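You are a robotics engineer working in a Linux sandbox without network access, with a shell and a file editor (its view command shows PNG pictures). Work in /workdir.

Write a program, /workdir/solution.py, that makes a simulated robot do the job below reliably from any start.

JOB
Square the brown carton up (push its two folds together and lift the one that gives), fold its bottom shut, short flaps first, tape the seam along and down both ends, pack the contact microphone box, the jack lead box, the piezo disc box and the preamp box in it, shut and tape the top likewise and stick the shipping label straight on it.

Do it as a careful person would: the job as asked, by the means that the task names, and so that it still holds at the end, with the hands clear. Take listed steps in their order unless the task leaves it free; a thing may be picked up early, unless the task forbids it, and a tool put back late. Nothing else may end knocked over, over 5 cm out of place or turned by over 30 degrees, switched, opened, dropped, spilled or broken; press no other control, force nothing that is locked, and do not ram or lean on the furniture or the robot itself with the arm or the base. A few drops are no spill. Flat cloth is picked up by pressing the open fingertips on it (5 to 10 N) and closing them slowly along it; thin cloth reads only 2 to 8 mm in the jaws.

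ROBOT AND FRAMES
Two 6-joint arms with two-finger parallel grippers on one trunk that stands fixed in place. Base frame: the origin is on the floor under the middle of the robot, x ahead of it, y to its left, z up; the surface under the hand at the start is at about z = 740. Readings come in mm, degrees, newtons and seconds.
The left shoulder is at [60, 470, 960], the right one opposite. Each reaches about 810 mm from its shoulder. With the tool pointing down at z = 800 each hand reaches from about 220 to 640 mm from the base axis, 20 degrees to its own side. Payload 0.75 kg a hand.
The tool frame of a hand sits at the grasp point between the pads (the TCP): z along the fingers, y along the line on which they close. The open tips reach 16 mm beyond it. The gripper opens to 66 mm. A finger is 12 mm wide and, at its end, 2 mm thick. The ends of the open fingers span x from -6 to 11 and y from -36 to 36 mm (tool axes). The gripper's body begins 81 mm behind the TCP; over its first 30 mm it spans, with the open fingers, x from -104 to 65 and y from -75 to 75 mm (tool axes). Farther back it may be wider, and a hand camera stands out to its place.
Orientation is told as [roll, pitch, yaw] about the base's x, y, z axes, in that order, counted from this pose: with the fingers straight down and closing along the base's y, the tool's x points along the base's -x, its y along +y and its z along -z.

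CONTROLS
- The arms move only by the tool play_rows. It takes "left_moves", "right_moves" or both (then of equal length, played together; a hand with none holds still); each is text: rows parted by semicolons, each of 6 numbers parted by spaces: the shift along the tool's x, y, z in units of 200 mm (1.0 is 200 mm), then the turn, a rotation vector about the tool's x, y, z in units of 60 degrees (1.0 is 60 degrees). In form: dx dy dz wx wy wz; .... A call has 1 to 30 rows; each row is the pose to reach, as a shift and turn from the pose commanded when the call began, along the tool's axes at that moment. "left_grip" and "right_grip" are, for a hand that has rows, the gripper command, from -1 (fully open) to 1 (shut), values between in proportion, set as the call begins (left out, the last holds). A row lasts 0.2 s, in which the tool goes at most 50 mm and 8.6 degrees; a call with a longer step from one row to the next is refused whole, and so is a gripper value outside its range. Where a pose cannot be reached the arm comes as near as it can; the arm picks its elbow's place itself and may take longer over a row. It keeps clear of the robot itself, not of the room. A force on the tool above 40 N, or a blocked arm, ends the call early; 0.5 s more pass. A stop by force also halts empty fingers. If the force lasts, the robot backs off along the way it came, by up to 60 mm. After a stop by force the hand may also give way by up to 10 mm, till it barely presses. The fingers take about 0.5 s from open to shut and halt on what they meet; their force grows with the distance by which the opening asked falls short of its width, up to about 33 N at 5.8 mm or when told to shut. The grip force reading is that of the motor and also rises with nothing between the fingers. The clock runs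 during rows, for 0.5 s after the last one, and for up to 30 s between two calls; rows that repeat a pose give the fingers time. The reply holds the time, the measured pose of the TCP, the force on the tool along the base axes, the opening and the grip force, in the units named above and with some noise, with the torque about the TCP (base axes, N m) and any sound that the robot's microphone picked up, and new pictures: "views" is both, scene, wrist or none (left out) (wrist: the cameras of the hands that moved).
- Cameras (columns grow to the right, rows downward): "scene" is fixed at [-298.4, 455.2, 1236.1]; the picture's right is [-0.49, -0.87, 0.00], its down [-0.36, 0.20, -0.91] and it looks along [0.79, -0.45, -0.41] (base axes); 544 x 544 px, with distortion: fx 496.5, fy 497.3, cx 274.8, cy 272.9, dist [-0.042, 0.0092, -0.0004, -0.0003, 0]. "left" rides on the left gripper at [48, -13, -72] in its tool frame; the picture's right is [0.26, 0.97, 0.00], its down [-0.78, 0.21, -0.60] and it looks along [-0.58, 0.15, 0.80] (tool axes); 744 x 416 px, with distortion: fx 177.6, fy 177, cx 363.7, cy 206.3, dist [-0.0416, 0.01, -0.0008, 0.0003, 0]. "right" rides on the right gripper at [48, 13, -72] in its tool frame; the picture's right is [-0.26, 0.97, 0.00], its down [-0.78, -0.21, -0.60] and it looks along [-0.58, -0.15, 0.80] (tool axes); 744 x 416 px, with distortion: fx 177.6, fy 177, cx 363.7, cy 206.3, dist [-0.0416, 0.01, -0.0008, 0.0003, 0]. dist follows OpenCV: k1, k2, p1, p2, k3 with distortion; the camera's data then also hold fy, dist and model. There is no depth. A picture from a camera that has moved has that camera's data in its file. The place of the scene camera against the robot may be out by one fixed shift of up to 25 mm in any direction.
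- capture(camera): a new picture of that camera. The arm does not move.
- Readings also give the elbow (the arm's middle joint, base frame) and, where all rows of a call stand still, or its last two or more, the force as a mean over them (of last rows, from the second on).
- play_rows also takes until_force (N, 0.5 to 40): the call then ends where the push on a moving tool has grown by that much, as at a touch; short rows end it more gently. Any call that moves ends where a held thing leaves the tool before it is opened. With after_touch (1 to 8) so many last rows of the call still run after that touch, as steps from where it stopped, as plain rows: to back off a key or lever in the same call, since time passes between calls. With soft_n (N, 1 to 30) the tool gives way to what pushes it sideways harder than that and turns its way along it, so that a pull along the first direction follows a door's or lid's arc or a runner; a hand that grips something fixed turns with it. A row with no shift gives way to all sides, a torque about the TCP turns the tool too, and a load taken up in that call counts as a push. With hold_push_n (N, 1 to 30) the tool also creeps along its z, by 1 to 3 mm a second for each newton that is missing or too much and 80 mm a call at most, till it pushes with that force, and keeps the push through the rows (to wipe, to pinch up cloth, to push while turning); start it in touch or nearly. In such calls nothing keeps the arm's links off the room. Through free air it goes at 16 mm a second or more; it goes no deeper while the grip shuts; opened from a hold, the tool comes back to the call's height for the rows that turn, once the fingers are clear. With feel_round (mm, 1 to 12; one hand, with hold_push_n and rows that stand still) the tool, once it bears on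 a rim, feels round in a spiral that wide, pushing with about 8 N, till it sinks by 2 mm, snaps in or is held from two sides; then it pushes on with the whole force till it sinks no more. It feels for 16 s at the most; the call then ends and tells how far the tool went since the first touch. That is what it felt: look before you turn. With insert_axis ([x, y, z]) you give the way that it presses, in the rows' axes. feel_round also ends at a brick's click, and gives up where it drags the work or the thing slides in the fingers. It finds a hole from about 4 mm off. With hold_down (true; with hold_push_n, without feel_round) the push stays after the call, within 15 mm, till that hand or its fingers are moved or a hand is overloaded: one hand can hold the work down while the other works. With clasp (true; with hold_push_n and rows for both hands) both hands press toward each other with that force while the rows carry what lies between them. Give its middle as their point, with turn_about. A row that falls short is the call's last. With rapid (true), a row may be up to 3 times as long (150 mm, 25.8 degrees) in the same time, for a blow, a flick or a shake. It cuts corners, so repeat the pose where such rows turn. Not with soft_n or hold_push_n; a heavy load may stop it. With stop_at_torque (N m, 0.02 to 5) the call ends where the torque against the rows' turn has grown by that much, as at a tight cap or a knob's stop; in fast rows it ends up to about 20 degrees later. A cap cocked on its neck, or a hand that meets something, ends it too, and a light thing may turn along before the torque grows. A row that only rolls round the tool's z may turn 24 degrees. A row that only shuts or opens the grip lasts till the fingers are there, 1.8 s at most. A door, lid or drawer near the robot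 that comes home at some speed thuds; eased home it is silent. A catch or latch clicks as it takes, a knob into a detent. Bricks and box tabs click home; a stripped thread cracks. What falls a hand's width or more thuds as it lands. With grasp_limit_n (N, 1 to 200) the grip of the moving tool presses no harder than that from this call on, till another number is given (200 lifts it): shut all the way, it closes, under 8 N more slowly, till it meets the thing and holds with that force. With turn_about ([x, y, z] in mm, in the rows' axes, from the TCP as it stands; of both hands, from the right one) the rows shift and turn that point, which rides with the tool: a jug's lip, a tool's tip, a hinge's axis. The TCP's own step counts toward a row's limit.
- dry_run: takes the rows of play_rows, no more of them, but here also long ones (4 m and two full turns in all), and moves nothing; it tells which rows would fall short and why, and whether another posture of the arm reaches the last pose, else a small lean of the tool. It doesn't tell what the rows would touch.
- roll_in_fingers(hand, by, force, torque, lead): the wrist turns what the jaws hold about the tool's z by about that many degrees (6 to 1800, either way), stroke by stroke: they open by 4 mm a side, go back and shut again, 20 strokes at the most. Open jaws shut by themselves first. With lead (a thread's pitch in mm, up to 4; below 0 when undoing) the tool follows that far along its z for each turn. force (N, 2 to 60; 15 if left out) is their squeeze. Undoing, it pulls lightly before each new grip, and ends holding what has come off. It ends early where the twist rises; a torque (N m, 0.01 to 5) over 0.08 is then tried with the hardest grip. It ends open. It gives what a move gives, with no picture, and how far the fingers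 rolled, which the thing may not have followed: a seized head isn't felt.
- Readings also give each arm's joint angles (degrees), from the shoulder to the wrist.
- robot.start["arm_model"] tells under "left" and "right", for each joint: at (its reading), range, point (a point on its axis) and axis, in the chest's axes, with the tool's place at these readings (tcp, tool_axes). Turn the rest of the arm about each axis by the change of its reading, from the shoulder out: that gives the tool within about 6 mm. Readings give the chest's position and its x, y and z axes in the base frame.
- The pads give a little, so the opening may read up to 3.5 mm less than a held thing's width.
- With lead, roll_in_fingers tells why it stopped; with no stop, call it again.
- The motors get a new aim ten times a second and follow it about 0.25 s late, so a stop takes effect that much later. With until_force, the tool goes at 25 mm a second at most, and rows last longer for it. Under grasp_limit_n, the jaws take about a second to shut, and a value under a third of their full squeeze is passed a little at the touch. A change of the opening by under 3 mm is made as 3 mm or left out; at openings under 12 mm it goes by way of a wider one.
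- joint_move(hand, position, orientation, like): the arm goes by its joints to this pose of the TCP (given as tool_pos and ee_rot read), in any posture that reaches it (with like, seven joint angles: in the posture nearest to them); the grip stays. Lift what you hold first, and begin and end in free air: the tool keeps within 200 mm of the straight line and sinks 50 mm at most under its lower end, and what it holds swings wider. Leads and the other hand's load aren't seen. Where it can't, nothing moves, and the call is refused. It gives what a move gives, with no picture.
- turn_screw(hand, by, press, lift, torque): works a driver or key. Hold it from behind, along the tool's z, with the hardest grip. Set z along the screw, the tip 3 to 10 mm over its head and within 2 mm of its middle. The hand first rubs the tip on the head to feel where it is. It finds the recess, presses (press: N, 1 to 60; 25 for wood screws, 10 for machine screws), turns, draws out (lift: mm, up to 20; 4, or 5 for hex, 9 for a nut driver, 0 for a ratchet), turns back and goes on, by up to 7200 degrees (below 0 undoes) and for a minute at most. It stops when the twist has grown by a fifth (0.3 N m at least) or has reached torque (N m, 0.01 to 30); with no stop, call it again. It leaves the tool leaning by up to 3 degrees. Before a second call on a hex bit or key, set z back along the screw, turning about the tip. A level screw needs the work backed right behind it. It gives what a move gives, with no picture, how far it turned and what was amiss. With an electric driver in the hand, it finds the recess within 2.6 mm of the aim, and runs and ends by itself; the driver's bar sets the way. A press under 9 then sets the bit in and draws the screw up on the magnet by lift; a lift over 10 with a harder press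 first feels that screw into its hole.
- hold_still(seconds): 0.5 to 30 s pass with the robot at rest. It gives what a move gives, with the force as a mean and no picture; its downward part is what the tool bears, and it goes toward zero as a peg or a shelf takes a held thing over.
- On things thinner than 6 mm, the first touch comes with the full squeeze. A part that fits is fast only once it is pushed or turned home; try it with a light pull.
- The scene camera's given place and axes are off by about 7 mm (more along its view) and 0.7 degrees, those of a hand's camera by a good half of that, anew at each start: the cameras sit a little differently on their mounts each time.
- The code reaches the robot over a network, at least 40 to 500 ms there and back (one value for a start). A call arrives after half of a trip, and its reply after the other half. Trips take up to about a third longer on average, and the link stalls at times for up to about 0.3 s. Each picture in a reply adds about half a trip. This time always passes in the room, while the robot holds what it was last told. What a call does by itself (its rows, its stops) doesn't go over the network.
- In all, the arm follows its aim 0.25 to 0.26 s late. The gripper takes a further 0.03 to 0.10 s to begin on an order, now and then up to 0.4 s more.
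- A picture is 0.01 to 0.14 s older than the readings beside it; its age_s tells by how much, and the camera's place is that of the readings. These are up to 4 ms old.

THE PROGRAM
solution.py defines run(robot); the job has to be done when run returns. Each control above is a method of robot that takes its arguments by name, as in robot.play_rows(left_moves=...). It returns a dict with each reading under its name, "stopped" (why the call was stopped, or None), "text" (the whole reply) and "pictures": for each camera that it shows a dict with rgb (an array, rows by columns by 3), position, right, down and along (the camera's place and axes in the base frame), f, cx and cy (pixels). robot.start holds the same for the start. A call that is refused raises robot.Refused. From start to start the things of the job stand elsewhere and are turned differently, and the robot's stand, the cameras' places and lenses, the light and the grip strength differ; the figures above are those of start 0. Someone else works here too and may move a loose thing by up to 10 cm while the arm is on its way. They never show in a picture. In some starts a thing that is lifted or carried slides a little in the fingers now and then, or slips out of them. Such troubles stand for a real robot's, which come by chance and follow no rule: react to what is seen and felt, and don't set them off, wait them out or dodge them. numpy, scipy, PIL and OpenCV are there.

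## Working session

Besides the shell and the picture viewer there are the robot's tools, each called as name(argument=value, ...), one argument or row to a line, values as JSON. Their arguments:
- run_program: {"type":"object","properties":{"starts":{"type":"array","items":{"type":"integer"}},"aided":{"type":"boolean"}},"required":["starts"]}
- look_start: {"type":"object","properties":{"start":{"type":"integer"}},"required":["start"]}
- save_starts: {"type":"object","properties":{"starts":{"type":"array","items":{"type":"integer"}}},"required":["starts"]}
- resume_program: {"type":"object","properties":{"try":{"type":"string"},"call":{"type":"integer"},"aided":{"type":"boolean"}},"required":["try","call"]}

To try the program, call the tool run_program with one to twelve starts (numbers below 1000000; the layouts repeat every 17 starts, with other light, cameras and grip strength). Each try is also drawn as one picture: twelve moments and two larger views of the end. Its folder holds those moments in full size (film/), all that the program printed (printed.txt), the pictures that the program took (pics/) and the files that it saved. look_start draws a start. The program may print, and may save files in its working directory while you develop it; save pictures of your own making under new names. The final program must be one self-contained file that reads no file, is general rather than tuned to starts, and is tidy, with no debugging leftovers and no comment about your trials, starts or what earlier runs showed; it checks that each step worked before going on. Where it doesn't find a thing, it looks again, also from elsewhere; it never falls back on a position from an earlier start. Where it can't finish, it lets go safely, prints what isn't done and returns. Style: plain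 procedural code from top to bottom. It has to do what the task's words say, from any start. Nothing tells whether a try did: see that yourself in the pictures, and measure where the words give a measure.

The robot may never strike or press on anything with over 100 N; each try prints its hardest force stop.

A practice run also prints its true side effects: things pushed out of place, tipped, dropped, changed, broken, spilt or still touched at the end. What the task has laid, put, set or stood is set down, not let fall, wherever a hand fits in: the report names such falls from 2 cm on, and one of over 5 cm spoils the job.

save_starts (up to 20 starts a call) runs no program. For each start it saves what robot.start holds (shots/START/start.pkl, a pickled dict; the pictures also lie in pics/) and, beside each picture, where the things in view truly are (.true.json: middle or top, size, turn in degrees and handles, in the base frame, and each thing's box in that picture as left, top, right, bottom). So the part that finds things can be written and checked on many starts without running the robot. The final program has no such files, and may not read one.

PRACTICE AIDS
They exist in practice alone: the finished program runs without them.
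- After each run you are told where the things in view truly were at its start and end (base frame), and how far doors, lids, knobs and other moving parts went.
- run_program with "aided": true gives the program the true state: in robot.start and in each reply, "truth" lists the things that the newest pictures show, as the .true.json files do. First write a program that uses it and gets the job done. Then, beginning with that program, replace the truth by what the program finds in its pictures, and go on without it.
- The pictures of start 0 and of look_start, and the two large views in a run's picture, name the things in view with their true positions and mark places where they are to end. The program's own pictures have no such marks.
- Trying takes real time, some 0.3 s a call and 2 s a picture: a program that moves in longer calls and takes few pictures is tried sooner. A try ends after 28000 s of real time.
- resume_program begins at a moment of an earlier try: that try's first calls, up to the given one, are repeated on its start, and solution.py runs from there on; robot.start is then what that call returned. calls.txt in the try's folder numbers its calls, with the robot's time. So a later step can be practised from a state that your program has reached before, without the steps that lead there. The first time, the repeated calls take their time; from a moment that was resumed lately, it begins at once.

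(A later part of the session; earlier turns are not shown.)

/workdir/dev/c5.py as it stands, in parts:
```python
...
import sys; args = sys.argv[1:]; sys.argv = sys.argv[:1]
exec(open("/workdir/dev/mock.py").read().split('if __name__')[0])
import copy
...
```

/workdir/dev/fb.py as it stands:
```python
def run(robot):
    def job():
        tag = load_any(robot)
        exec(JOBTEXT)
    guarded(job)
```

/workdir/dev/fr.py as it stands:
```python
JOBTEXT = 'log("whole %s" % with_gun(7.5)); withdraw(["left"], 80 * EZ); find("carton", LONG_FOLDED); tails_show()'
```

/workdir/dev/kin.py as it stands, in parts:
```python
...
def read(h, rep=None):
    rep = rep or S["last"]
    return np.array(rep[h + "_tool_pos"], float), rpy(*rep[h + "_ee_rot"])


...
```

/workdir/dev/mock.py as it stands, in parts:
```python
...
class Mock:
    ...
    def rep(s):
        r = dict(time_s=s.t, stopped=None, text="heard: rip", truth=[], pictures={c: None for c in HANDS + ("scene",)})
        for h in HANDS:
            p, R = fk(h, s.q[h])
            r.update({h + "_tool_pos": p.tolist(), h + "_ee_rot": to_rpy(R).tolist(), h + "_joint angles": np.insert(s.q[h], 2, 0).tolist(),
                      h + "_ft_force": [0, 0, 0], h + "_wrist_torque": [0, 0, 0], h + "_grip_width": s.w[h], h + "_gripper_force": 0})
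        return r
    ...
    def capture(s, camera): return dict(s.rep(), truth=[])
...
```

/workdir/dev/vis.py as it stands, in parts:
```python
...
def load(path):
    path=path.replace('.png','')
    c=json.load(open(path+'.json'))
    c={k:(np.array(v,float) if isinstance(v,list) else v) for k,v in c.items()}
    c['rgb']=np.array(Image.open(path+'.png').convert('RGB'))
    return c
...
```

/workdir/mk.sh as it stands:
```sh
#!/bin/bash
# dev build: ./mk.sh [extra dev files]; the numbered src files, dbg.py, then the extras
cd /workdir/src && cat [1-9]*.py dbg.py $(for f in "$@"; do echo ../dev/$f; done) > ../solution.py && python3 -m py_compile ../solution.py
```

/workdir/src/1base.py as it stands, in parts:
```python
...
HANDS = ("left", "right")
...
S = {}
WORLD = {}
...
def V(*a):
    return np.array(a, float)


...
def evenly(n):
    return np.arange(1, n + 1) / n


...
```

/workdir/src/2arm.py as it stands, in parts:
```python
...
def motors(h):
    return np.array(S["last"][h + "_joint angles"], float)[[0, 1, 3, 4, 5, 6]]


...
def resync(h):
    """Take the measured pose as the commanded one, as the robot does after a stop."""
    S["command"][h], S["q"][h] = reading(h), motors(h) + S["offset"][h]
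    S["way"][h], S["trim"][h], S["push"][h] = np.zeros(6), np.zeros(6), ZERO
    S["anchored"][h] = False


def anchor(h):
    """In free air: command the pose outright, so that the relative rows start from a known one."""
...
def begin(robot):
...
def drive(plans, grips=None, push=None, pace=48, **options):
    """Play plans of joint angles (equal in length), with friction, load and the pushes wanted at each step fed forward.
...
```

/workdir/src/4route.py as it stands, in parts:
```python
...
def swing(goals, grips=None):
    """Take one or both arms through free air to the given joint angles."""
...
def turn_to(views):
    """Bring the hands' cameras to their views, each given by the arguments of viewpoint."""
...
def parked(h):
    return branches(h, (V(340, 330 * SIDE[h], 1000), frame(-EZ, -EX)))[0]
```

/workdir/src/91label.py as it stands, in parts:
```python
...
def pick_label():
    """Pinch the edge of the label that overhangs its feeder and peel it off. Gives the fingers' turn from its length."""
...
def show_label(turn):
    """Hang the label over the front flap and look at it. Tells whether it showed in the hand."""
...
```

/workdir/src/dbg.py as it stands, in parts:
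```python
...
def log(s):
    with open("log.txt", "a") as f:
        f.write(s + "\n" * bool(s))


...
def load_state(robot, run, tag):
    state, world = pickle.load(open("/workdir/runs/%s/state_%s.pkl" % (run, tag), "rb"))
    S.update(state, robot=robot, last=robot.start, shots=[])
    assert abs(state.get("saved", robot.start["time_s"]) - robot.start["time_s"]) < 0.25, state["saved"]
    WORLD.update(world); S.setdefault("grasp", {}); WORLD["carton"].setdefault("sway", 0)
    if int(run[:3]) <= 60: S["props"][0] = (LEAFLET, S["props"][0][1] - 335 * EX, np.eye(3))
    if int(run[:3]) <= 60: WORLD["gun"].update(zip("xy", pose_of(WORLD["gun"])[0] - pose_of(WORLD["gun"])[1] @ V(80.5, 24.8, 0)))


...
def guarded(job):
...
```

```bash
cd /workdir && cat > solution.py <<'E'
def run(robot):
    print(robot.start["text"][:1500])
    r = robot.capture(camera="scene")
E
cat r.sh; cat l.sh; cat dev/mock.py | head -80
```

```text
#!/bin/bash
# ./r.sh 'python statements' [dev files] -> builds a solution that loads whichever saved state fits the resumed moment (its name is in `tag`)
cd /workdir; python3 -c 'import sys; print("JOBTEXT = %r" % sys.argv[1])' "$1" > dev/fr.py; shift; ./mk.sh "$@" fr.py fb.py
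#!/bin/bash
# newest log (or run $1), with the call number of each saved state
d=${1:+$(ls -d /workdir/runs/$1/ 2>/dev/null || ls -d /workdir/runs/$1*/ | head -1)}; d=${d:-$(ls -d /workdir/runs/*/ | tail -1)}; echo $d
python3 - $d <<'PY'
import sys,re
d=sys.argv[1]; calls=[l.split() for l in open(d+"calls.txt") if l[0].isdigit() and "capture" not in l]
for l in open(d+"log.txt"):
    m=re.match(r"== \S+ t=([\d.]+)",l)
    print(l.rstrip()[:200]+(" call %s"%min(calls,key=lambda c:abs(float(c[1])-float(m[1])))[0] if m else ""))
PY
"""Kinematic dry run of solution.py: python3 mock.py START"""
import sys, os, pickle, glob, json, numpy as np
os.makedirs("/tmp/mock", exist_ok=True); os.chdir("/tmp/mock")
for f in glob.glob("*"):
    if os.path.isfile(f): os.remove(f)
exec(open("/workdir/solution.py").read())
def to_rpy(R): return Rotation.from_matrix(R @ DOWNWARD).as_euler("xyz", degrees=True)
def true_things(s):
    T = {}
    for c in ("scene", "left", "right"):
        for t in json.load(open(f"/workdir/shots/{s}/pics/000_{c}.true.json"))["things"]: T[t["name"]] = t
    return T
class Mock:
    class Refused(Exception): pass
    def __init__(s, start):
        st = pickle.load(open("/workdir/shots/%s/start.pkl" % start, "rb"))
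        s.q = {h: np.array(st[h + "_joint angles"], float)[[0, 1, 3, 4, 5, 6]] for h in HANDS}
        s.t, s.w, s.calls = 0, {h: 66.0 for h in HANDS}, 0
        s.cmd = {h: fk(h, s.q[h]) for h in HANDS}
        s.start = dict(s.rep(), truth=list(true_things(start).values())); del s.start["pictures"]
    def rep(s):
        r = dict(time_s=s.t, stopped=None, text="heard: rip", truth=[], pictures={c: None for c in HANDS + ("scene",)})
        for h in HANDS:
            p, R = fk(h, s.q[h])
            r.update({h + "_tool_pos": p.tolist(), h + "_ee_rot": to_rpy(R).tolist(), h + "_joint angles": np.insert(s.q[h], 2, 0).tolist(),
                      h + "_ft_force": [0, 0, 0], h + "_wrist_torque": [0, 0, 0], h + "_grip_width": s.w[h], h + "_gripper_force": 0})
        return r
    def joint_move(s, hand, **k): s.cmd[hand] = fk(hand, s.q[hand]); return s.rep()
    def play_rows(s, **k):
        s.calls += 1
        rows = {h: np.array([[float(v) for v in r.split()] for r in k[h + "_moves"].split(";")]) for h in HANDS if h + "_moves" in k}
        worst = 1e9; base = dict(s.cmd); n = len(next(iter(rows.values()))); assert n <= 30
        for h in HANDS:
            if h + "_grip" in k: assert h in rows; s.w[h] = max(3, 33 * (1 - k[h + "_grip"]))
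        for i in range(n):
            for h, R in rows.items():
                p0, R0 = base[h]
                pose = (p0 + R0 @ R[i, :3] * 200, R0 @ spin(R[i, 3:] * 60))
                mm, deg = norm(pose[0] - s.cmd[h][0]), angle_between(pose[1], s.cmd[h][1])
                if mm > 50 or deg > 8.6: print("call", s.calls, h, "row", i, "too long", round(mm), round(deg, 1))
                s.cmd[h] = pose
                q = min((s.q[h] + wrap(b - s.q[h]) for b in branches(h, pose)), key=lambda b: np.abs(b - s.q[h]).sum(), default=None)
                if q is None: print("call", s.calls, h, "row", i, "out of reach")
                else: s.q[h] = q
            worst = min(worst, apart(*(balls(h, s.q[h], s.w[h]) for h in HANDS)))
        if worst < 5: print("call", s.calls, "hands within %.0f" % worst, [f.name + str(f.lineno) for f in __import__("traceback").extract_stack()[-8:-4]])
        s.t += 0.2 * n + 0.6
        return s.rep()
    def hold_still(s, seconds): s.t += seconds; return s.rep()
    def capture(s, camera): return dict(s.rep(), truth=[])
def snap(camera): return dict(camera=camera)
def calibrate():
    T = {t["name"]: t for t in S["robot"].start["truth"]}; S["T"] = T
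    X, Y = T["brown carton front top flap"]["centre"][:2]; X -= 86
    WORLD["carton"] = dict(x=X, y=Y - 75, z=0, phi=90, theta=2, tilt=0, **flaps("upper", 0, 0, 0, 0), **flaps("lower", 0, 0, 0, 0))
    swing({h: parked(h) for h in HANDS})
    S["props"] = [None, (LEAFLET, V(X, Y - 75, TABLE), np.eye(3))]
def locate(name, views, spreads, radius=0):
    t, T = WORLD[name], S["T"]
    if "base" not in t and name not in S.setdefault("mocked", ["carton"]):
        S["mocked"].append(name)
        tr = T.get(TRUE_NAMES.get(name, name)); c = WORLD["carton"]
        if tr is None: tr = dict(centre=[c["x"] + 10, c["y"] + (-275 if name == "gun" else 400), 769], yaw=6)
        t.update(zip("xyz", tr["centre"]), phi=wrap(tr["yaw"] + 90 * (name != "gun"), 180))
        if name == "gun": t.update(zip("xyz", V(*tr["centre"]) - about_z(tr["yaw"]) @ V(45, 17.5, 0)))
    return True
def holds(h, width): return True
def tails_show():
    top, u, v = carton_top()
    turn_to({"right": (top - 108 * u - 40 * EZ, 200, 75, 35), "left": (top + 108 * u - 40 * EZ, 200, 0, 40)})
    return True
_spread = spread_tube
def spread_tube(force):
    _spread(force); WORLD["carton"]["theta"] = 20
def lag(h): return ZERO
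def touch_point(h): return aim(h)[0] + aim(h)[1] @ S["contact"][h]
_survey = survey
def survey():
    S["props"][0] = S["props"][1]; _survey()
if __name__ == "__main__":
```

resume_program(
  try="088_start8",
  call=878,
)

```text
start 8: the program ran to its end; ended at 1452 s after 1 calls; force stops 2, the hardest at 40 N; side effects: pk label is still touched; picture: runs/089_start8/film.png
truly, at the start (base frame, mm): brown carton middle [425.0, 85.0, 742.0], turned -90.0 degrees; contact microphone box middle [528.0, 354.0, 767.0], turned 68.0 degrees; brown carton inside top [382.0, 85.0, 818.0], turned -90.0 degrees; jack lead box middle [383.0, 460.0, 765.0], turned 69.0 degrees; piezo disc box middle [608.0, 440.0, 759.0], turned 90.0 degrees; preamp box middle [375.0, 281.0, 766.0], turned -155.0 degrees; shipping label middle [420.0, -433.0, 815.0], turned -94.0 degrees; brown carton back bottom flap middle [338.0, -65.0, 751.0], turned to 0.0 degrees (shut 90.0, open 0.0); brown carton front bottom flap middle [338.0, 85.0, 742.0], turned to 0.0 degrees (shut 90.0, open 0.0); brown carton back wall middle [425.0, -65.0, 751.0], turned to 178.0 degrees (shut 90.0, open 0.0); brown carton left bottom flap middle [342.0, 115.0, 748.0], turned to 0.0 degrees (shut 90.0, open 0.0); brown carton left wall middle [425.0, 115.0, 748.0], turned to 2.0 degrees (shut 90.0, open 0.0); order board middle [443.0, 350.0, 744.0], turned -103.0 degrees; brown carton back top flap middle [511.0, -65.0, 751.0], turned to 0.0 degrees (shut 90.0, open 0.0); brown carton front top flap middle [511.0, 85.0, 742.0], turned to 0.0 degrees (shut 90.0, open 0.0); brown carton left top flap middle [507.0, 115.0, 748.0], turned to 0.0 degrees (shut 90.0, open 0.0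)
truly, at the end (base frame, mm): brown carton middle [425.0, 17.0, 790.0], turned -40.0 degrees; contact microphone box middle [401.0, -8.0, 765.0], turned 48.0 degrees; brown carton inside top [375.0, -41.0, 748.0], turned -40.0 degrees; jack lead box middle [353.0, -70.0, 763.0], turned 51.0 degrees; piezo disc box middle [397.0, -14.0, 797.0], turned 141.0 degrees; preamp box middle [350.0, -68.0, 796.0], turned 140.0 degrees; shipping label middle [367.0, -438.0, 1008.0], turned -91.0 degrees; order board middle [443.0, 350.0, 744.0], turned -103.0 degrees; label feeder middle [446.0, -435.0, 777.0], turned -94.0 degrees; red tape gun middle [432.0, -272.0, 769.0], turned 6.0 degrees; brown carton left top flap middle [322.0, 3.0, 831.0], turned to 94.3 degrees (shut 90.0, open 0.0); brown carton left wall middle [293.0, 28.0, 790.0], turned to 90.2 degrees (shut 90.0, open 0.0); brown carton front top flap middle [400.0, -12.0, 838.0], turned to 90.6 degrees (shut 90.0, open 0.0); brown carton left bottom flap middle [322.0, 3.0, 745.0], turned to 89.7 degrees (shut 90.0, open 0.0); brown carton back top flap middle [350.0, -70.0, 838.0], turned to 90.5 degrees (shut 90.0, open 0.0); brown carton back wall middle [325.0, -99.0, 790.0], turned to 89.8 degrees (shut 90.0, open 0.0)
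truly, parts that move: brown carton back bottom flap turns from 90 (shut) to 0 (open) degrees: 0 at the start, -24.4 to 90.8 on the way, 90 at the end; brown carton front bottom flap turns from 90 (shut) to 0 (open) degrees: 0 at the start, -1.5 to 90.8 on the way, 90 at the end; brown carton back wall turns from 90 (shut) to 0 (open) degrees: 178 at the start, 45 to 178 on the way, 89.8 at the end; brown carton left bottom flap turns from 90 (shut) to 0 (open) degrees: 0 at the start, 0 to 158 on the way, 89.7 at the end; brown carton left wall turns from 90 (shut) to 0 (open) degrees: 2 at the start, 2 to 135 on the way, 90.2 at the end; brown carton back top flap turns from 90 (shut) to 0 (open) degrees: 0 at the start, -53.4 to 90.9 on the way, 90.5 at the end; brown carton front top flap turns from 90 (shut) to 0 (open) degrees: 0 at the start, -54.8 to 90.8 on the way, 90.6 at the end; brown carton left top flap turns from 90 (shut) to 0 (open) degrees: 0 at the start, -1.7 to 156.1 on the way, 94.3 at the end
time_s: 1451.6
left_tool_pos: [339.4, 325.8, 999.7]
left_ee_rot: [0.3, -1.0, -1.5]
left_ft_force: [-1.3, 0.5, -0.9]
left_wrist_torque: [0.0, -0.23, 0.01]
left_grip_width: 65.9
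left_gripper_force: 0.1
left_joint angles: [27.7, -7.7, 0.0, 110.4, -0.7, 76.6, 26.4]
left_elbow: [76.9, 461.1, 1265.2]
right_tool_pos: [321.7, -433.8, 1046.2]
right_ee_rot: [-67.5, 16.5, 67.4]
right_ft_force: [2.2, 3.6, -2.0]
right_wrist_torque: [-0.06, 0.05, -0.23]
right_grip_width: 0.0
right_gripper_force: 32.8
right_joint angles: [51.9, -32.5, 0.0, 147.2, -73.4, 73.6, 2.8]
right_elbow: [-8.0, -557.1, 1244.9]
right joints allow a turn about the tool's z of: [170.0, -170.0]
the right upper arm leant on something, up to 61 N
chest position: [0.2, 0.4, 960.0]
chest axes: [[1.0, 0.0, -0.0002], [0.0, 1.0, -0.0004], [0.0002, 0.0004, 1.0]]
hardest press of base, trunk or arm so far: 61 N
stops so far: 3, the hardest at 40 N
stopped in row 4 (right hand): the force on the tool passed its limit at 40 N (the readings are from after the stop); the commanded pose is now the measured one
```

```bash
cd /workdir && ls runs/089_start8/ runs/089_start8/film runs/089_start8/pics
```

```text
runs/089_start8/:
calls.txt
film
film.png
pics
printed.txt
solution.py

runs/089_start8/film:
00_0s.png
01_49s.png
02_98s.png
03_143s.png
04_247s.png
05_353s.png
06_547s.png
07_762s.png
08_947s.png
09_1107s.png
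10_1363s.png
11_1452s.png

runs/089_start8/pics:
940_scene.json
940_scene.png
```

View /workdir/runs/089_start8/film.png

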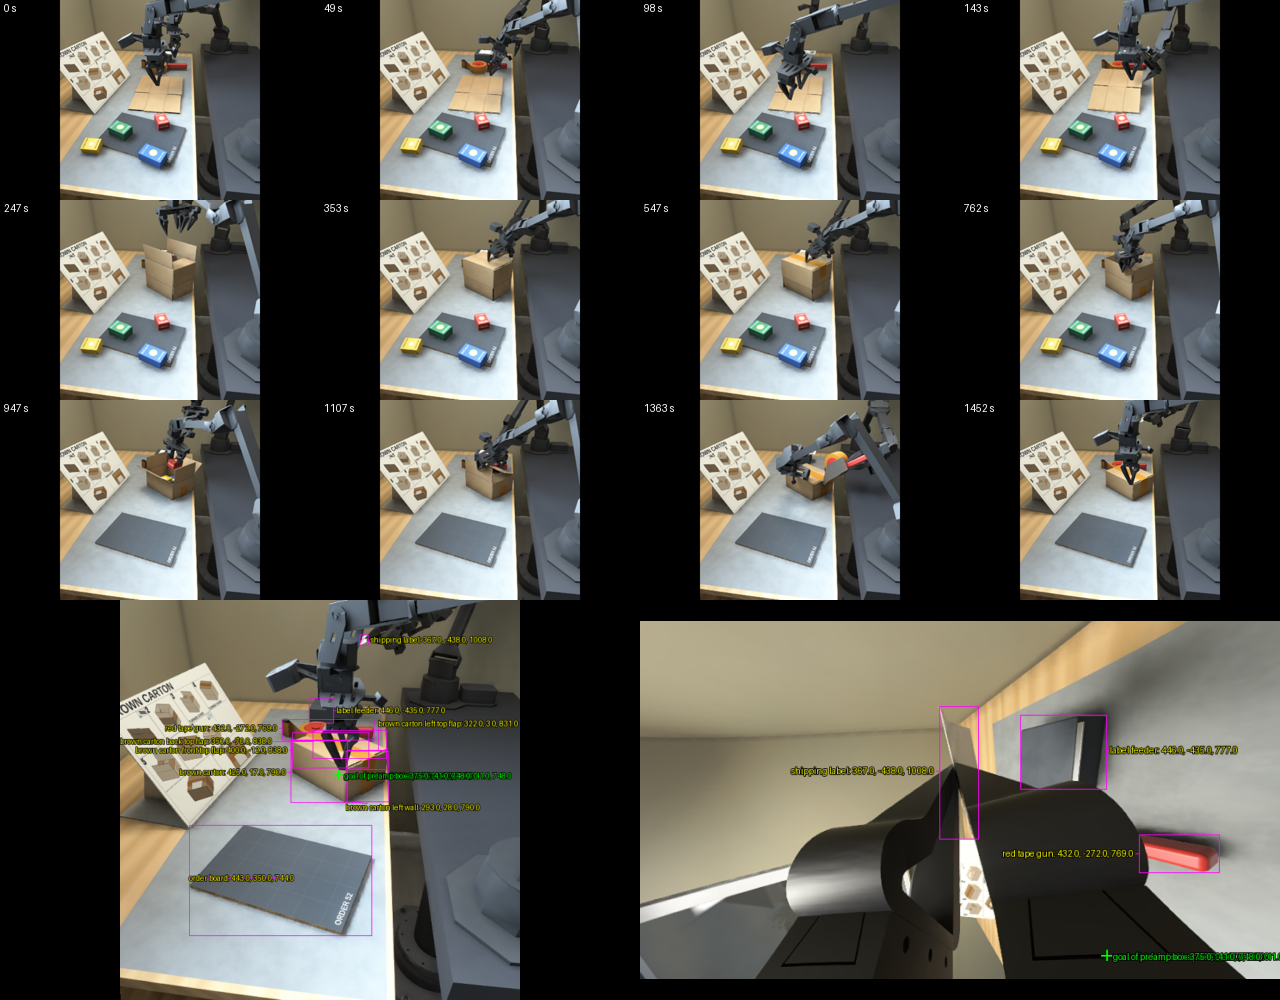

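```bash
cd /workdir && cat > dev/x1.py <<'E'
def job():
    print(S["robot"].start["text"][-700:])
    S["q"]["left"] = motors("left") + S["offset"]["left"]; resync("left")
    turn_to({"left": (V(60, -470, 1100), 620, 30, 15)})
    r = S["robot"].capture(camera="left")
    cv2.imwrite("look.png", cv2.resize(r["pictures"]["left"]["rgb"][..., ::-1], None, fx=1.6, fy=1.6))
E
cat dev/fb.py; ./r.sh 'job()' x1.py
```

```text
def run(robot):
    def job():
        tag = load_any(robot)
        exec(JOBTEXT)
    guarded(job)
```

resume_program(
  try="088_start8",
  call=876,
)

```text
start 8: the program ran to its end; ended at 1458 s after 3 calls; force stops 1, the hardest at 40 N; side effects: pk label is still touched; picture: runs/090_start8/film.png
truly, at the start (base frame, mm): brown carton middle [425.0, 85.0, 742.0], turned -90.0 degrees; contact microphone box middle [528.0, 354.0, 767.0], turned 68.0 degrees; brown carton inside top [382.0, 85.0, 818.0], turned -90.0 degrees; jack lead box middle [383.0, 460.0, 765.0], turned 69.0 degrees; piezo disc box middle [608.0, 440.0, 759.0], turned 90.0 degrees; preamp box middle [375.0, 281.0, 766.0], turned -155.0 degrees; shipping label middle [420.0, -433.0, 815.0], turned -94.0 degrees; brown carton back bottom flap middle [338.0, -65.0, 751.0], turned to 0.0 degrees (shut 90.0, open 0.0); brown carton front bottom flap middle [338.0, 85.0, 742.0], turned to 0.0 degrees (shut 90.0, open 0.0); brown carton back wall middle [425.0, -65.0, 751.0], turned to 178.0 degrees (shut 90.0, open 0.0); brown carton left bottom flap middle [342.0, 115.0, 748.0], turned to 0.0 degrees (shut 90.0, open 0.0); brown carton left wall middle [425.0, 115.0, 748.0], turned to 2.0 degrees (shut 90.0, open 0.0); order board middle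 [443.0, 350.0, 744.0], turned -103.0 degrees; brown carton back top flap middle [511.0, -65.0, 751.0], turned to 0.0 degrees (shut 90.0, open 0.0); brown carton front top flap middle [511.0, 85.0, 742.0], turned to 0.0 degrees (shut 90.0, open 0.0); brown carton left top flap middle [507.0, 115.0, 748.0], turned to 0.0 degrees (shut 90.0, open 0.0)
truly, at the end (base frame, mm): brown carton middle [425.0, 17.0, 790.0], turned -40.0 degrees; shipping label middle [372.0, -426.0, 1000.0], turned -90.0 degrees; brown carton back top flap middle [350.0, -70.0, 838.0], turned to 90.5 degrees (shut 90.0, open 0.0); brown carton front top flap middle [400.0, -12.0, 838.0], turned to 90.6 degrees (shut 90.0, open 0.0); brown carton left top flap middle [322.0, 3.0, 831.0], turned to 94.3 degrees (shut 90.0, open 0.0); brown carton right top flap middle [428.0, -85.0, 831.0], turned to 95.0 degrees (shut 90.0, open 0.0); brown carton back wall middle [325.0, -99.0, 790.0], turned to 89.8 degrees (shut 90.0, open 0.0); brown carton left wall middle [293.0, 28.0, 790.0], turned to 90.2 degrees (shut 90.0, open 0.0); label feeder middle [446.0, -435.0, 777.0], turned -94.0 degrees; brown carton right wall middle [456.0, -110.0, 790.0], turned to 90.2 degrees (shut 90.0, open 0.0); red tape gun middle [432.0, -272.0, 769.0], turned 6.0 degrees
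truly, parts that move: brown carton back bottom flap turns from 90 (shut) to 0 (open) degrees: 0 at the start, -24.4 to 90.8 on the way, 90 at the end; brown carton front bottom flap turns from 90 (shut) to 0 (open) degrees: 0 at the start, -1.5 to 90.8 on the way, 90 at the end; brown carton back wall turns from 90 (shut) to 0 (open) degrees: 178 at the start, 45 to 178 on the way, 89.8 at the end; brown carton left bottom flap turns from 90 (shut) to 0 (open) degrees: 0 at the start, 0 to 158 on the way, 89.7 at the end; brown carton left wall turns from 90 (shut) to 0 (open) degrees: 2 at the start, 2 to 135 on the way, 90.2 at the end; brown carton back top flap turns from 90 (shut) to 0 (open) degrees: 0 at the start, -53.4 to 90.9 on the way, 90.5 at the end; brown carton front top flap turns from 90 (shut) to 0 (open) degrees: 0 at the start, -54.8 to 90.8 on the way, 90.6 at the end; brown carton left top flap turns from 90 (shut) to 0 (open) degrees: 0 at the start, -1.7 to 156.1 on the way, 94.3 at the end
.1, 1265.2]
right_tool_pos: [326.6, -424.9, 1039.2]
right_ee_rot: [-69.1, 11.1, 69.5]
right_ft_force: [1.1, 3.8, 0.1]
right_wrist_torque: [-0.06, 0.03, -0.25]
right_grip_width: 0.0
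right_gripper_force: 32.8
right_joint angles: [51.9, -32.4, 0.0, 149.4, -76.7, 69.5, 10.2]
right_elbow: [-8.0, -557.1, 1244.9]
right joints allow a turn about the tool's z of: [160.0, -180.0]
the right upper arm leant on something, up to 31 N
chest position: [0.2, 0.4, 960.0]
chest axes: [[1.0, 0.0, -0.0001], [0.0, 1.0, -0.0003], [0.0001, 0.0003, 1.0]]
stops so far: 2, the hardest at 40 N
stopped in row 9 (right hand): the arm was blocked (upper arm on something outside); the commanded pose is now the measured one
```

View /workdir/runs/090_start8/look.png

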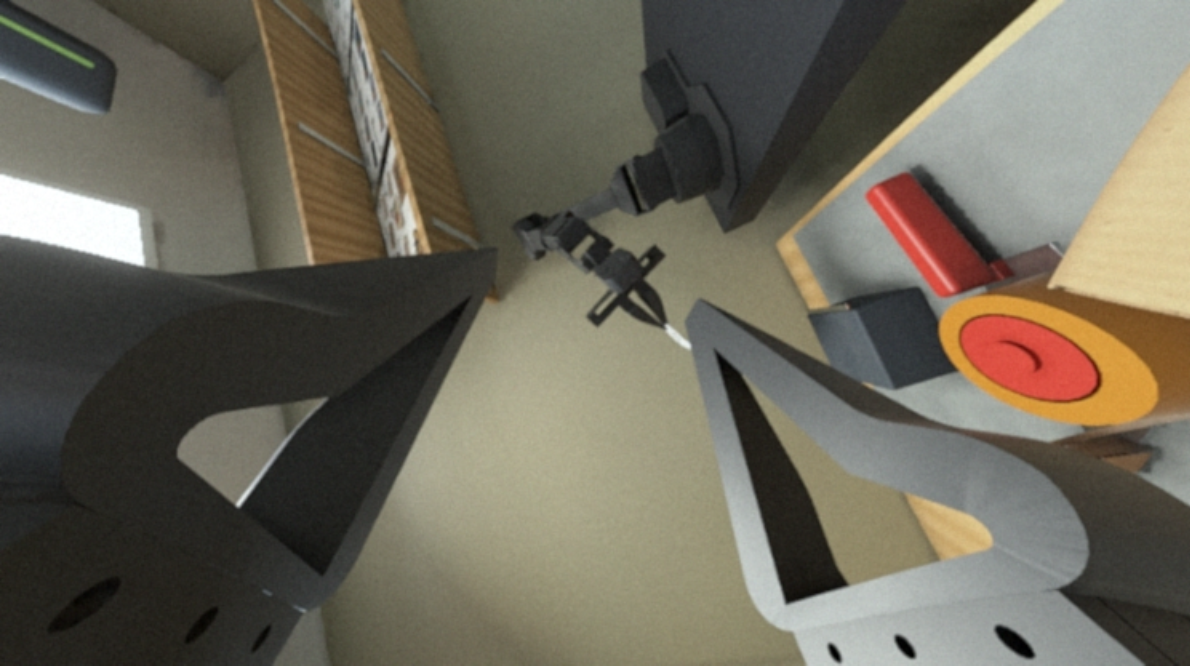

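```bash
cd /workdir && cat > dev/x1.py <<'E'
def run(robot):
    def job():
        begin(robot)
        swing({h: parked(h) for h in HANDS})
        for h in HANDS:
            for q0 in (-30, 0, 30, 52, 80):
                q = V(q0, -15, 100, 0, 40, 0)
                anchor(h); drive({h: [S["q"][h] + (q - S["q"][h]) * t for t in evenly(12)]})
                hit = None
                for q1 in range(-21, -64, -6):
                    q = V(q0, q1, 85 - q1, 0, 40, 0)
                    ok = drive({h: [S["q"][h] + (q - S["q"][h]) * t for t in evenly(6)]})
                    if not ok or "leant" in S["last"]["text"] or abs(motors(h)[1] - q1) > 2:
                        hit = True; break
                log("%s q0 %d q1 %.1f elbow %s %s" % (h, q0, motors(h)[1], S["last"][h + "_elbow"], hit))
                resync(h); q = V(q0, -15, 100, 0, 40, 0)
                drive({h: [S["q"][h] + (q - S["q"][h]) * t for t in evenly(8)]})
            swing({h: parked(h)})
    guarded(job)
E
./mk.sh x1.py
```

```text
(no output)
```

run_program(
  starts=[8,3],
)

```text
start 8: the program ran to its end; ended at 196 s after 100 calls; force stops 3, the hardest at 46 N; side effects: none; picture: runs/091_start8/film.png
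truly, at the start (base frame, mm): brown carton middle [425.0, 85.0, 742.0], turned -90.0 degrees; contact microphone box middle [528.0, 354.0, 767.0], turned 68.0 degrees; brown carton inside top [382.0, 85.0, 818.0], turned -90.0 degrees; jack lead box middle [383.0, 460.0, 765.0], turned 69.0 degrees; piezo disc box middle [608.0, 440.0, 759.0], turned 90.0 degrees; preamp box middle [375.0, 281.0, 766.0], turned -155.0 degrees; shipping label middle [420.0, -433.0, 815.0], turned -94.0 degrees; brown carton back bottom flap middle [338.0, -65.0, 751.0], turned to 0.0 degrees (shut 90.0, open 0.0); brown carton front bottom flap middle [338.0, 85.0, 742.0], turned to 0.0 degrees (shut 90.0, open 0.0); brown carton back wall middle [425.0, -65.0, 751.0], turned to 178.0 degrees (shut 90.0, open 0.0); brown carton left bottom flap middle [342.0, 115.0, 748.0], turned to 0.0 degrees (shut 90.0, open 0.0); brown carton left wall middle [425.0, 115.0, 748.0], turned to 2.0 degrees (shut 90.0, open 0.0); order board middle [443.0, 350.0, 744.0], turned -103.0 degrees; brown carton back top flap middle [511.0, -65.0, 751.0], turned to 0.0 degrees (shut 90.0, open 0.0); brown carton front top flap middle [511.0, 85.0, 742.0], turned to 0.0 degrees (shut 90.0, open 0.0); brown carton left top flap middle [507.0, 115.0, 748.0], turned to 0.0 degrees (shut 90.0, open 0.0)
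truly, at the end (base frame, mm): brown carton middle [425.0, 85.0, 742.0], turned -90.0 degrees; contact microphone box middle [528.0, 354.0, 767.0], turned 68.0 degrees; brown carton inside top [382.0, 85.0, 818.0], turned -90.0 degrees; jack lead box middle [383.0, 460.0, 765.0], turned 69.0 degrees; piezo disc box middle [608.0, 440.0, 759.0], turned 90.0 degrees; preamp box middle [375.0, 281.0, 766.0], turned -155.0 degrees; shipping label middle [420.0, -433.0, 815.0], turned -94.0 degrees; red tape gun middle [429.0, -273.0, 769.0], turned 6.0 degrees; label feeder middle [446.0, -435.0, 777.0], turned -94.0 degrees; order board middle [443.0, 350.0, 744.0], turned -103.0 degrees; brown carton left bottom flap middle [342.0, 115.0, 748.0], turned to 0.0 degrees (shut 90.0, open 0.0); brown carton left wall middle [425.0, 115.0, 748.0], turned to 2.0 degrees (shut 90.0, open 0.0); brown carton right bottom flap middle [342.0, -95.0, 744.0], turned to -0.0 degrees (shut 90.0, open 0.0); brown carton right wall middle [425.0, -95.0, 744.0], turned to 2.0 degrees (shut 90.0, open 0.0); brown carton front bottom flap middle [338.0, 85.0, 742.0], turned to 0.0 degrees (shut 90.0, open 0.0); brown carton back bottom flap middle [338.0, -65.0, 751.0], turned to 0.0 degrees (shut 90.0, open 0.0)
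truly, parts that move: brown carton back bottom flap turns from 90 (shut) to 0 (open) degrees: 0 at the start, 0 to 0 on the way, 0 at the end; brown carton front bottom flap turns from 90 (shut) to 0 (open) degrees: 0 at the start, 0 to 0 on the way, 0 at the end; brown carton back wall turns from 90 (shut) to 0 (open) degrees: 178 at the start, 178 to 178 on the way, 178 at the end; brown carton left bottom flap turns from 90 (shut) to 0 (open) degrees: 0 at the start, 0 to 0 on the way, 0 at the end; brown carton left wall turns from 90 (shut) to 0 (open) degrees: 2 at the start, 2 to 2 on the way, 2 at the end; brown carton back top flap turns from 90 (shut) to 0 (open) degrees: 0 at the start, 0 to 0 on the way, 0 at the end; brown carton front top flap turns from 90 (shut) to 0 (open) degrees: 0 at the start, 0 to 0 on the way, 0 at the end; brown carton left top flap turns from 90 (shut) to 0 (open) degrees: 0 at the start, 0 to 0 on the way, 0 at the end

start 3: the program ran to its end; ended at 212 s after 100 calls; force stops 1, the hardest at 45 N; side effects: none; picture: runs/091_start3/film.png
truly, at the start (base frame, mm): brown carton middle [425.0, 85.0, 742.0], turned -90.0 degrees; contact microphone box middle [596.0, 409.0, 767.0], turned -77.0 degrees; brown carton inside top [382.0, 85.0, 818.0], turned -90.0 degrees; jack lead box middle [487.0, 449.0, 765.0], turned -171.0 degrees; piezo disc box middle [566.0, 288.0, 763.0], turned -48.0 degrees; preamp box middle [464.0, 299.0, 766.0], turned 98.0 degrees; shipping label middle [448.0, -424.0, 815.0], turned -102.0 degrees; brown carton back bottom flap middle [338.0, -65.0, 751.0], turned to 0.0 degrees (shut 90.0, open 0.0); brown carton back wall middle [425.0, -65.0, 751.0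], turned to 178.0 degrees (shut 90.0, open 0.0); brown carton front bottom flap middle [338.0, 85.0, 742.0], turned to 0.0 degrees (shut 90.0, open 0.0); brown carton left bottom flap middle [342.0, 115.0, 748.0], turned to 0.0 degrees (shut 90.0, open 0.0); brown carton left wall middle [425.0, 115.0, 748.0], turned to 2.0 degrees (shut 90.0, open 0.0); brown carton back top flap middle [511.0, -65.0, 751.0], turned to 0.0 degrees (shut 90.0, open 0.0); brown carton front top flap middle [511.0, 85.0, 742.0], turned to 0.0 degrees (shut 90.0, open 0.0); brown carton left top flap middle [507.0, 115.0, 748.0], turned to 0.0 degrees (shut 90.0, open 0.0); order board middle [464.0, 355.0, 744.0], turned -84.0 degrees
truly, at the end (base frame, mm): brown carton middle [425.0, 85.0, 742.0], turned -90.0 degrees; contact microphone box middle [596.0, 409.0, 767.0], turned -77.0 degrees; brown carton inside top [382.0, 85.0, 818.0], turned -90.0 degrees; jack lead box middle [487.0, 449.0, 765.0], turned -171.0 degrees; piezo disc box middle [566.0, 288.0, 763.0], turned -48.0 degrees; preamp box middle [464.0, 299.0, 766.0], turned 98.0 degrees; shipping label middle [448.0, -424.0, 815.0], turned -102.0 degrees; red tape gun middle [417.0, -259.0, 769.0], turned 11.0 degrees; label feeder middle [473.0, -429.0, 777.0], turned -102.0 degrees; order board middle [464.0, 355.0, 744.0], turned -84.0 degrees; brown carton left bottom flap middle [342.0, 115.0, 748.0], turned to 0.0 degrees (shut 90.0, open 0.0); brown carton left wall middle [425.0, 115.0, 748.0], turned to 2.0 degrees (shut 90.0, open 0.0); brown carton right bottom flap middle [342.0, -95.0, 744.0], turned to -0.0 degrees (shut 90.0, open 0.0); brown carton front bottom flap middle [338.0, 85.0, 742.0],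 turned to 0.0 degrees (shut 90.0, open 0.0); brown carton right wall middle [425.0, -95.0, 744.0], turned to 2.0 degrees (shut 90.0, open 0.0); brown carton back bottom flap middle [338.0, -65.0, 751.0], turned to 0.0 degrees (shut 90.0, open 0.0)
truly, parts that move: brown carton back bottom flap turns from 90 (shut) to 0 (open) degrees: 0 at the start, 0 to 0 on the way, 0 at the end; brown carton back wall turns from 90 (shut) to 0 (open) degrees: 178 at the start, 178 to 178 on the way, 178 at the end; brown carton front bottom flap turns from 90 (shut) to 0 (open) degrees: 0 at the start, 0 to 0 on the way, 0 at the end; brown carton left bottom flap turns from 90 (shut) to 0 (open) degrees: 0 at the start, 0 to 0 on the way, 0 at the end; brown carton left wall turns from 90 (shut) to 0 (open) degrees: 2 at the start, 2 to 2 on the way, 2 at the end; brown carton back top flap turns from 90 (shut) to 0 (open) degrees: 0 at the start, 0 to 0 on the way, 0 at the end; brown carton front top flap turns from 90 (shut) to 0 (open) degrees: 0 at the start, 0 to 0 on the way, 0 at the end; brown carton left top flap turns from 90 (shut) to 0 (open) degrees: 0 at the start, 0 to 0 on the way, 0 at the end
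```

```bash
cd /workdir && cut -c1-170 runs/091_start8/log.txt | grep -v "hardest press of base, trunk or arm so far: .. N$"; echo; cut -c1-170 runs/091_start3/log.txt | grep -v "!! [0-9.]* hardest press"
```

```text
left q0 -30 q1 -62.9 elbow [-147.0, 348.0, 1149.0] None
left q0 0 q1 -63.0 elbow [-180.0, 472.0, 1149.0] None
left q0 30 q1 -63.0 elbow [-149.9, 587.1, 1148.8] None
left q0 52 q1 -62.8 elbow [-88.1, 658.1, 1149.9] None
left q0 80 q1 -62.8 elbow [15.9, 706.2, 1150.1] None
   !! 124.4 stopped in row 12 (right hand): the force on the tool passed its limit at 41 N (the readings are from after the stop); the command
   !! 126.1 stopped in row 6 (right hand): the arm was blocked (hand on something outside); the commanded pose is now the measured one
right q0 -30 q1 -17.7 elbow [27.0, -460.9, 1264.0] True
   !! 127.9 stopped in row 6 (right hand): the force on the tool passed its limit at 46 N (the readings are from after the stop); the commande
right q0 0 q1 -63.1 elbow [-181.0, -469.0, 1148.9] None
right q0 30 q1 -48.1 elbow [-101.1, -558.3, 1204.9] True
   !! 177.0 the right upper arm leant on something, up to 48 N / hardest press of base, trunk or arm so far: 47 N / stopped in row 6 (right ha
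right q0 52 q1 -32.8 elbow [-9.0, -559.0, 1244.0] True
right q0 80 q1 -31.3 elbow [42.0, -573.0, 1246.9] True

left q0 -30 q1 -63.0 elbow [-146.0, 346.0, 1148.9] None
left q0 0 q1 -62.6 elbow [-178.9, 473.9, 1151.0] None
left q0 30 q1 -62.8 elbow [-148.0, 590.0, 1150.1] None
left q0 52 q1 -62.8 elbow [-85.9, 660.1, 1150.1] None
left q0 80 q1 -62.8 elbow [14.9, 705.1, 1149.9] None
   !! 132.3 stopped in row 12 (right hand): the arm was blocked (hand on something outside); the commanded pose is now the measured one
   !! 134.2 stopped in row 6 (right hand): the arm was blocked (hand on something outside); the commanded pose is now the measured one
right q0 -30 q1 -18.2 elbow [24.0, -460.0, 1264.0] True
   !! 136.1 stopped in row 6 (right hand): the force on the tool passed its limit at 45 N (the readings are from after the stop); the commande
right q0 0 q1 -62.9 elbow [-180.0, -473.0, 1150.1] None
   !! 177.2 the right upper arm leant on something, up to 31 N
right q0 30 q1 -54.6 elbow [-123.1, -573.2, 1182.1] True
   !! 179.7 the right upper arm leant on something, up to 27 N
   !! 192.0 the right upper arm leant on something, up to 35 N / hardest press of base, trunk or arm so far: 35 N
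right q0 52 q1 -35.1 elbow [-16.1, -568.1, 1240.0] True
   !! 193.3 the right upper arm leant on something, up to 48 N / hardest press of base, trunk or arm so far: 46 N / stopped in row 3 (right ha
   !! 197.5 the right upper arm leant on something, up to 7 N / hardest press of base, trunk or arm so far: 46 N
   !! 203.6 the right upper arm leant on something, up to 24 N / hardest press of base, trunk or arm so far: 46 N
right q0 80 q1 -31.1 elbow [43.0, -573.0, 1248.0] True
   !! 206.0 the right upper arm leant on something, up to 28 N / hardest press of base, trunk or arm so far: 46 N
```

```bash
cd /workdir
sed -n 80,120p dev/mock.py; ./mk.sh; cat > dev/f1.py <<'E'
import sys
argv = sys.argv; __name__ = "x"
exec(open("/workdir/dev/mock.py").read())
def mock_from(run, tag):
    state, world = pickle.load(open("/workdir/runs/%s/state_%s.pkl" % (run, tag), "rb"))
    robot = Mock(int(run.split("start")[1])); S.update(state, robot=robot, shots=[]); WORLD.update(world)
    for h in HANDS: robot.q[h] = S["q"][h] - S["offset"][h]; robot.cmd[h] = S["command"][h]
    S["last"] = robot.rep(); S["mocked"] = list(WORLD); S["T"] = {}
    return robot
_drive = drive
def drive(plans, *a, **k):
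    if S.get("trace"):
        for h, plan in plans.items(): print(h, len(plan), *[(q - S["offset"][h]).round().astype(int).tolist() for q in plan[::S["trace"]] + plan[-1:]])
    return _drive(plans, *a, **k)
E
cat > /tmp/t.py <<'E'
exec(open("/workdir/dev/f1.py").read())
mock_from("088_start6", "s9"); WORLD["label"].update(x=432, y=-428, phi=9)
t = pick_label(); S["trace"] = 3
show_label(t)
E
python3 /tmp/t.py; sed -n '618,632p' runs/088_start6/calls.txt
```

```text
if __name__ == "__main__":
    for start in sys.argv[1:]:
        robot = Mock(start); t0 = time.time()
        log("#### %s" % start); run(robot)
        print("mock", start, "ok:", robot.calls, "calls, t=%.0f, cpu %.1f" % (robot.t, time.time() - t0))
right 45 [41, -5, 146, -87, 65, 32] [39, -11, 141, -82, 66, 24] [38, -10, 139, -82, 59, 21] [36, -7, 136, -84, 46, 14] [34, -5, 132, -86, 32, 8] [32, -2, 128, -88, 19, 2] [30, 1, 125, -90, 6, -4] [28, 3, 121, -92, -8, -11] [26, 6, 118, -94, -21, -17] [25, 9, 114, -96, -35, -23] [23, 11, 110, -98, -48, -29] [21, 14, 107, -100, -62, -36] [19, 16, 104, -101, -73, -41] [21, 19, 105, -98, -71, -46] [26, 24, 108, -91, -66, -55] [27, 25, 109, -90, -65, -57]
right 2 [27, 25, 109, -90, -65, -57] [27, 25, 109, -90, -65, -57]
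right 2 [27, 25, 109, -90, -65, -57] [27, 25, 109, -90, -65, -57]
left 10 [59, 6, 123, 24, 15, -26] [61, 15, 100, 12, 35, -13] [63, 23, 76, 0, 55, 0] [64, 28, 63, -7, 67, 7] [64, 28, 63, -7, 67, 7]
618 1042.8 s play_rows
619 1044.5 s play_rows
620 1045.5 s play_rows
621 1047.1 s play_rows
622 1047.2 s capture
623 1047.5 s capture
624 1052.4 s play_rows
625 1057.3 s play_rows
626 1058.2 s play_rows
627 1060.3 s play_rows
628 1061.3 s play_rows
629 1062.5 s play_rows
630 1066.5 s play_rows
631 1066.6 s capture
632 1066.9 s capture
```

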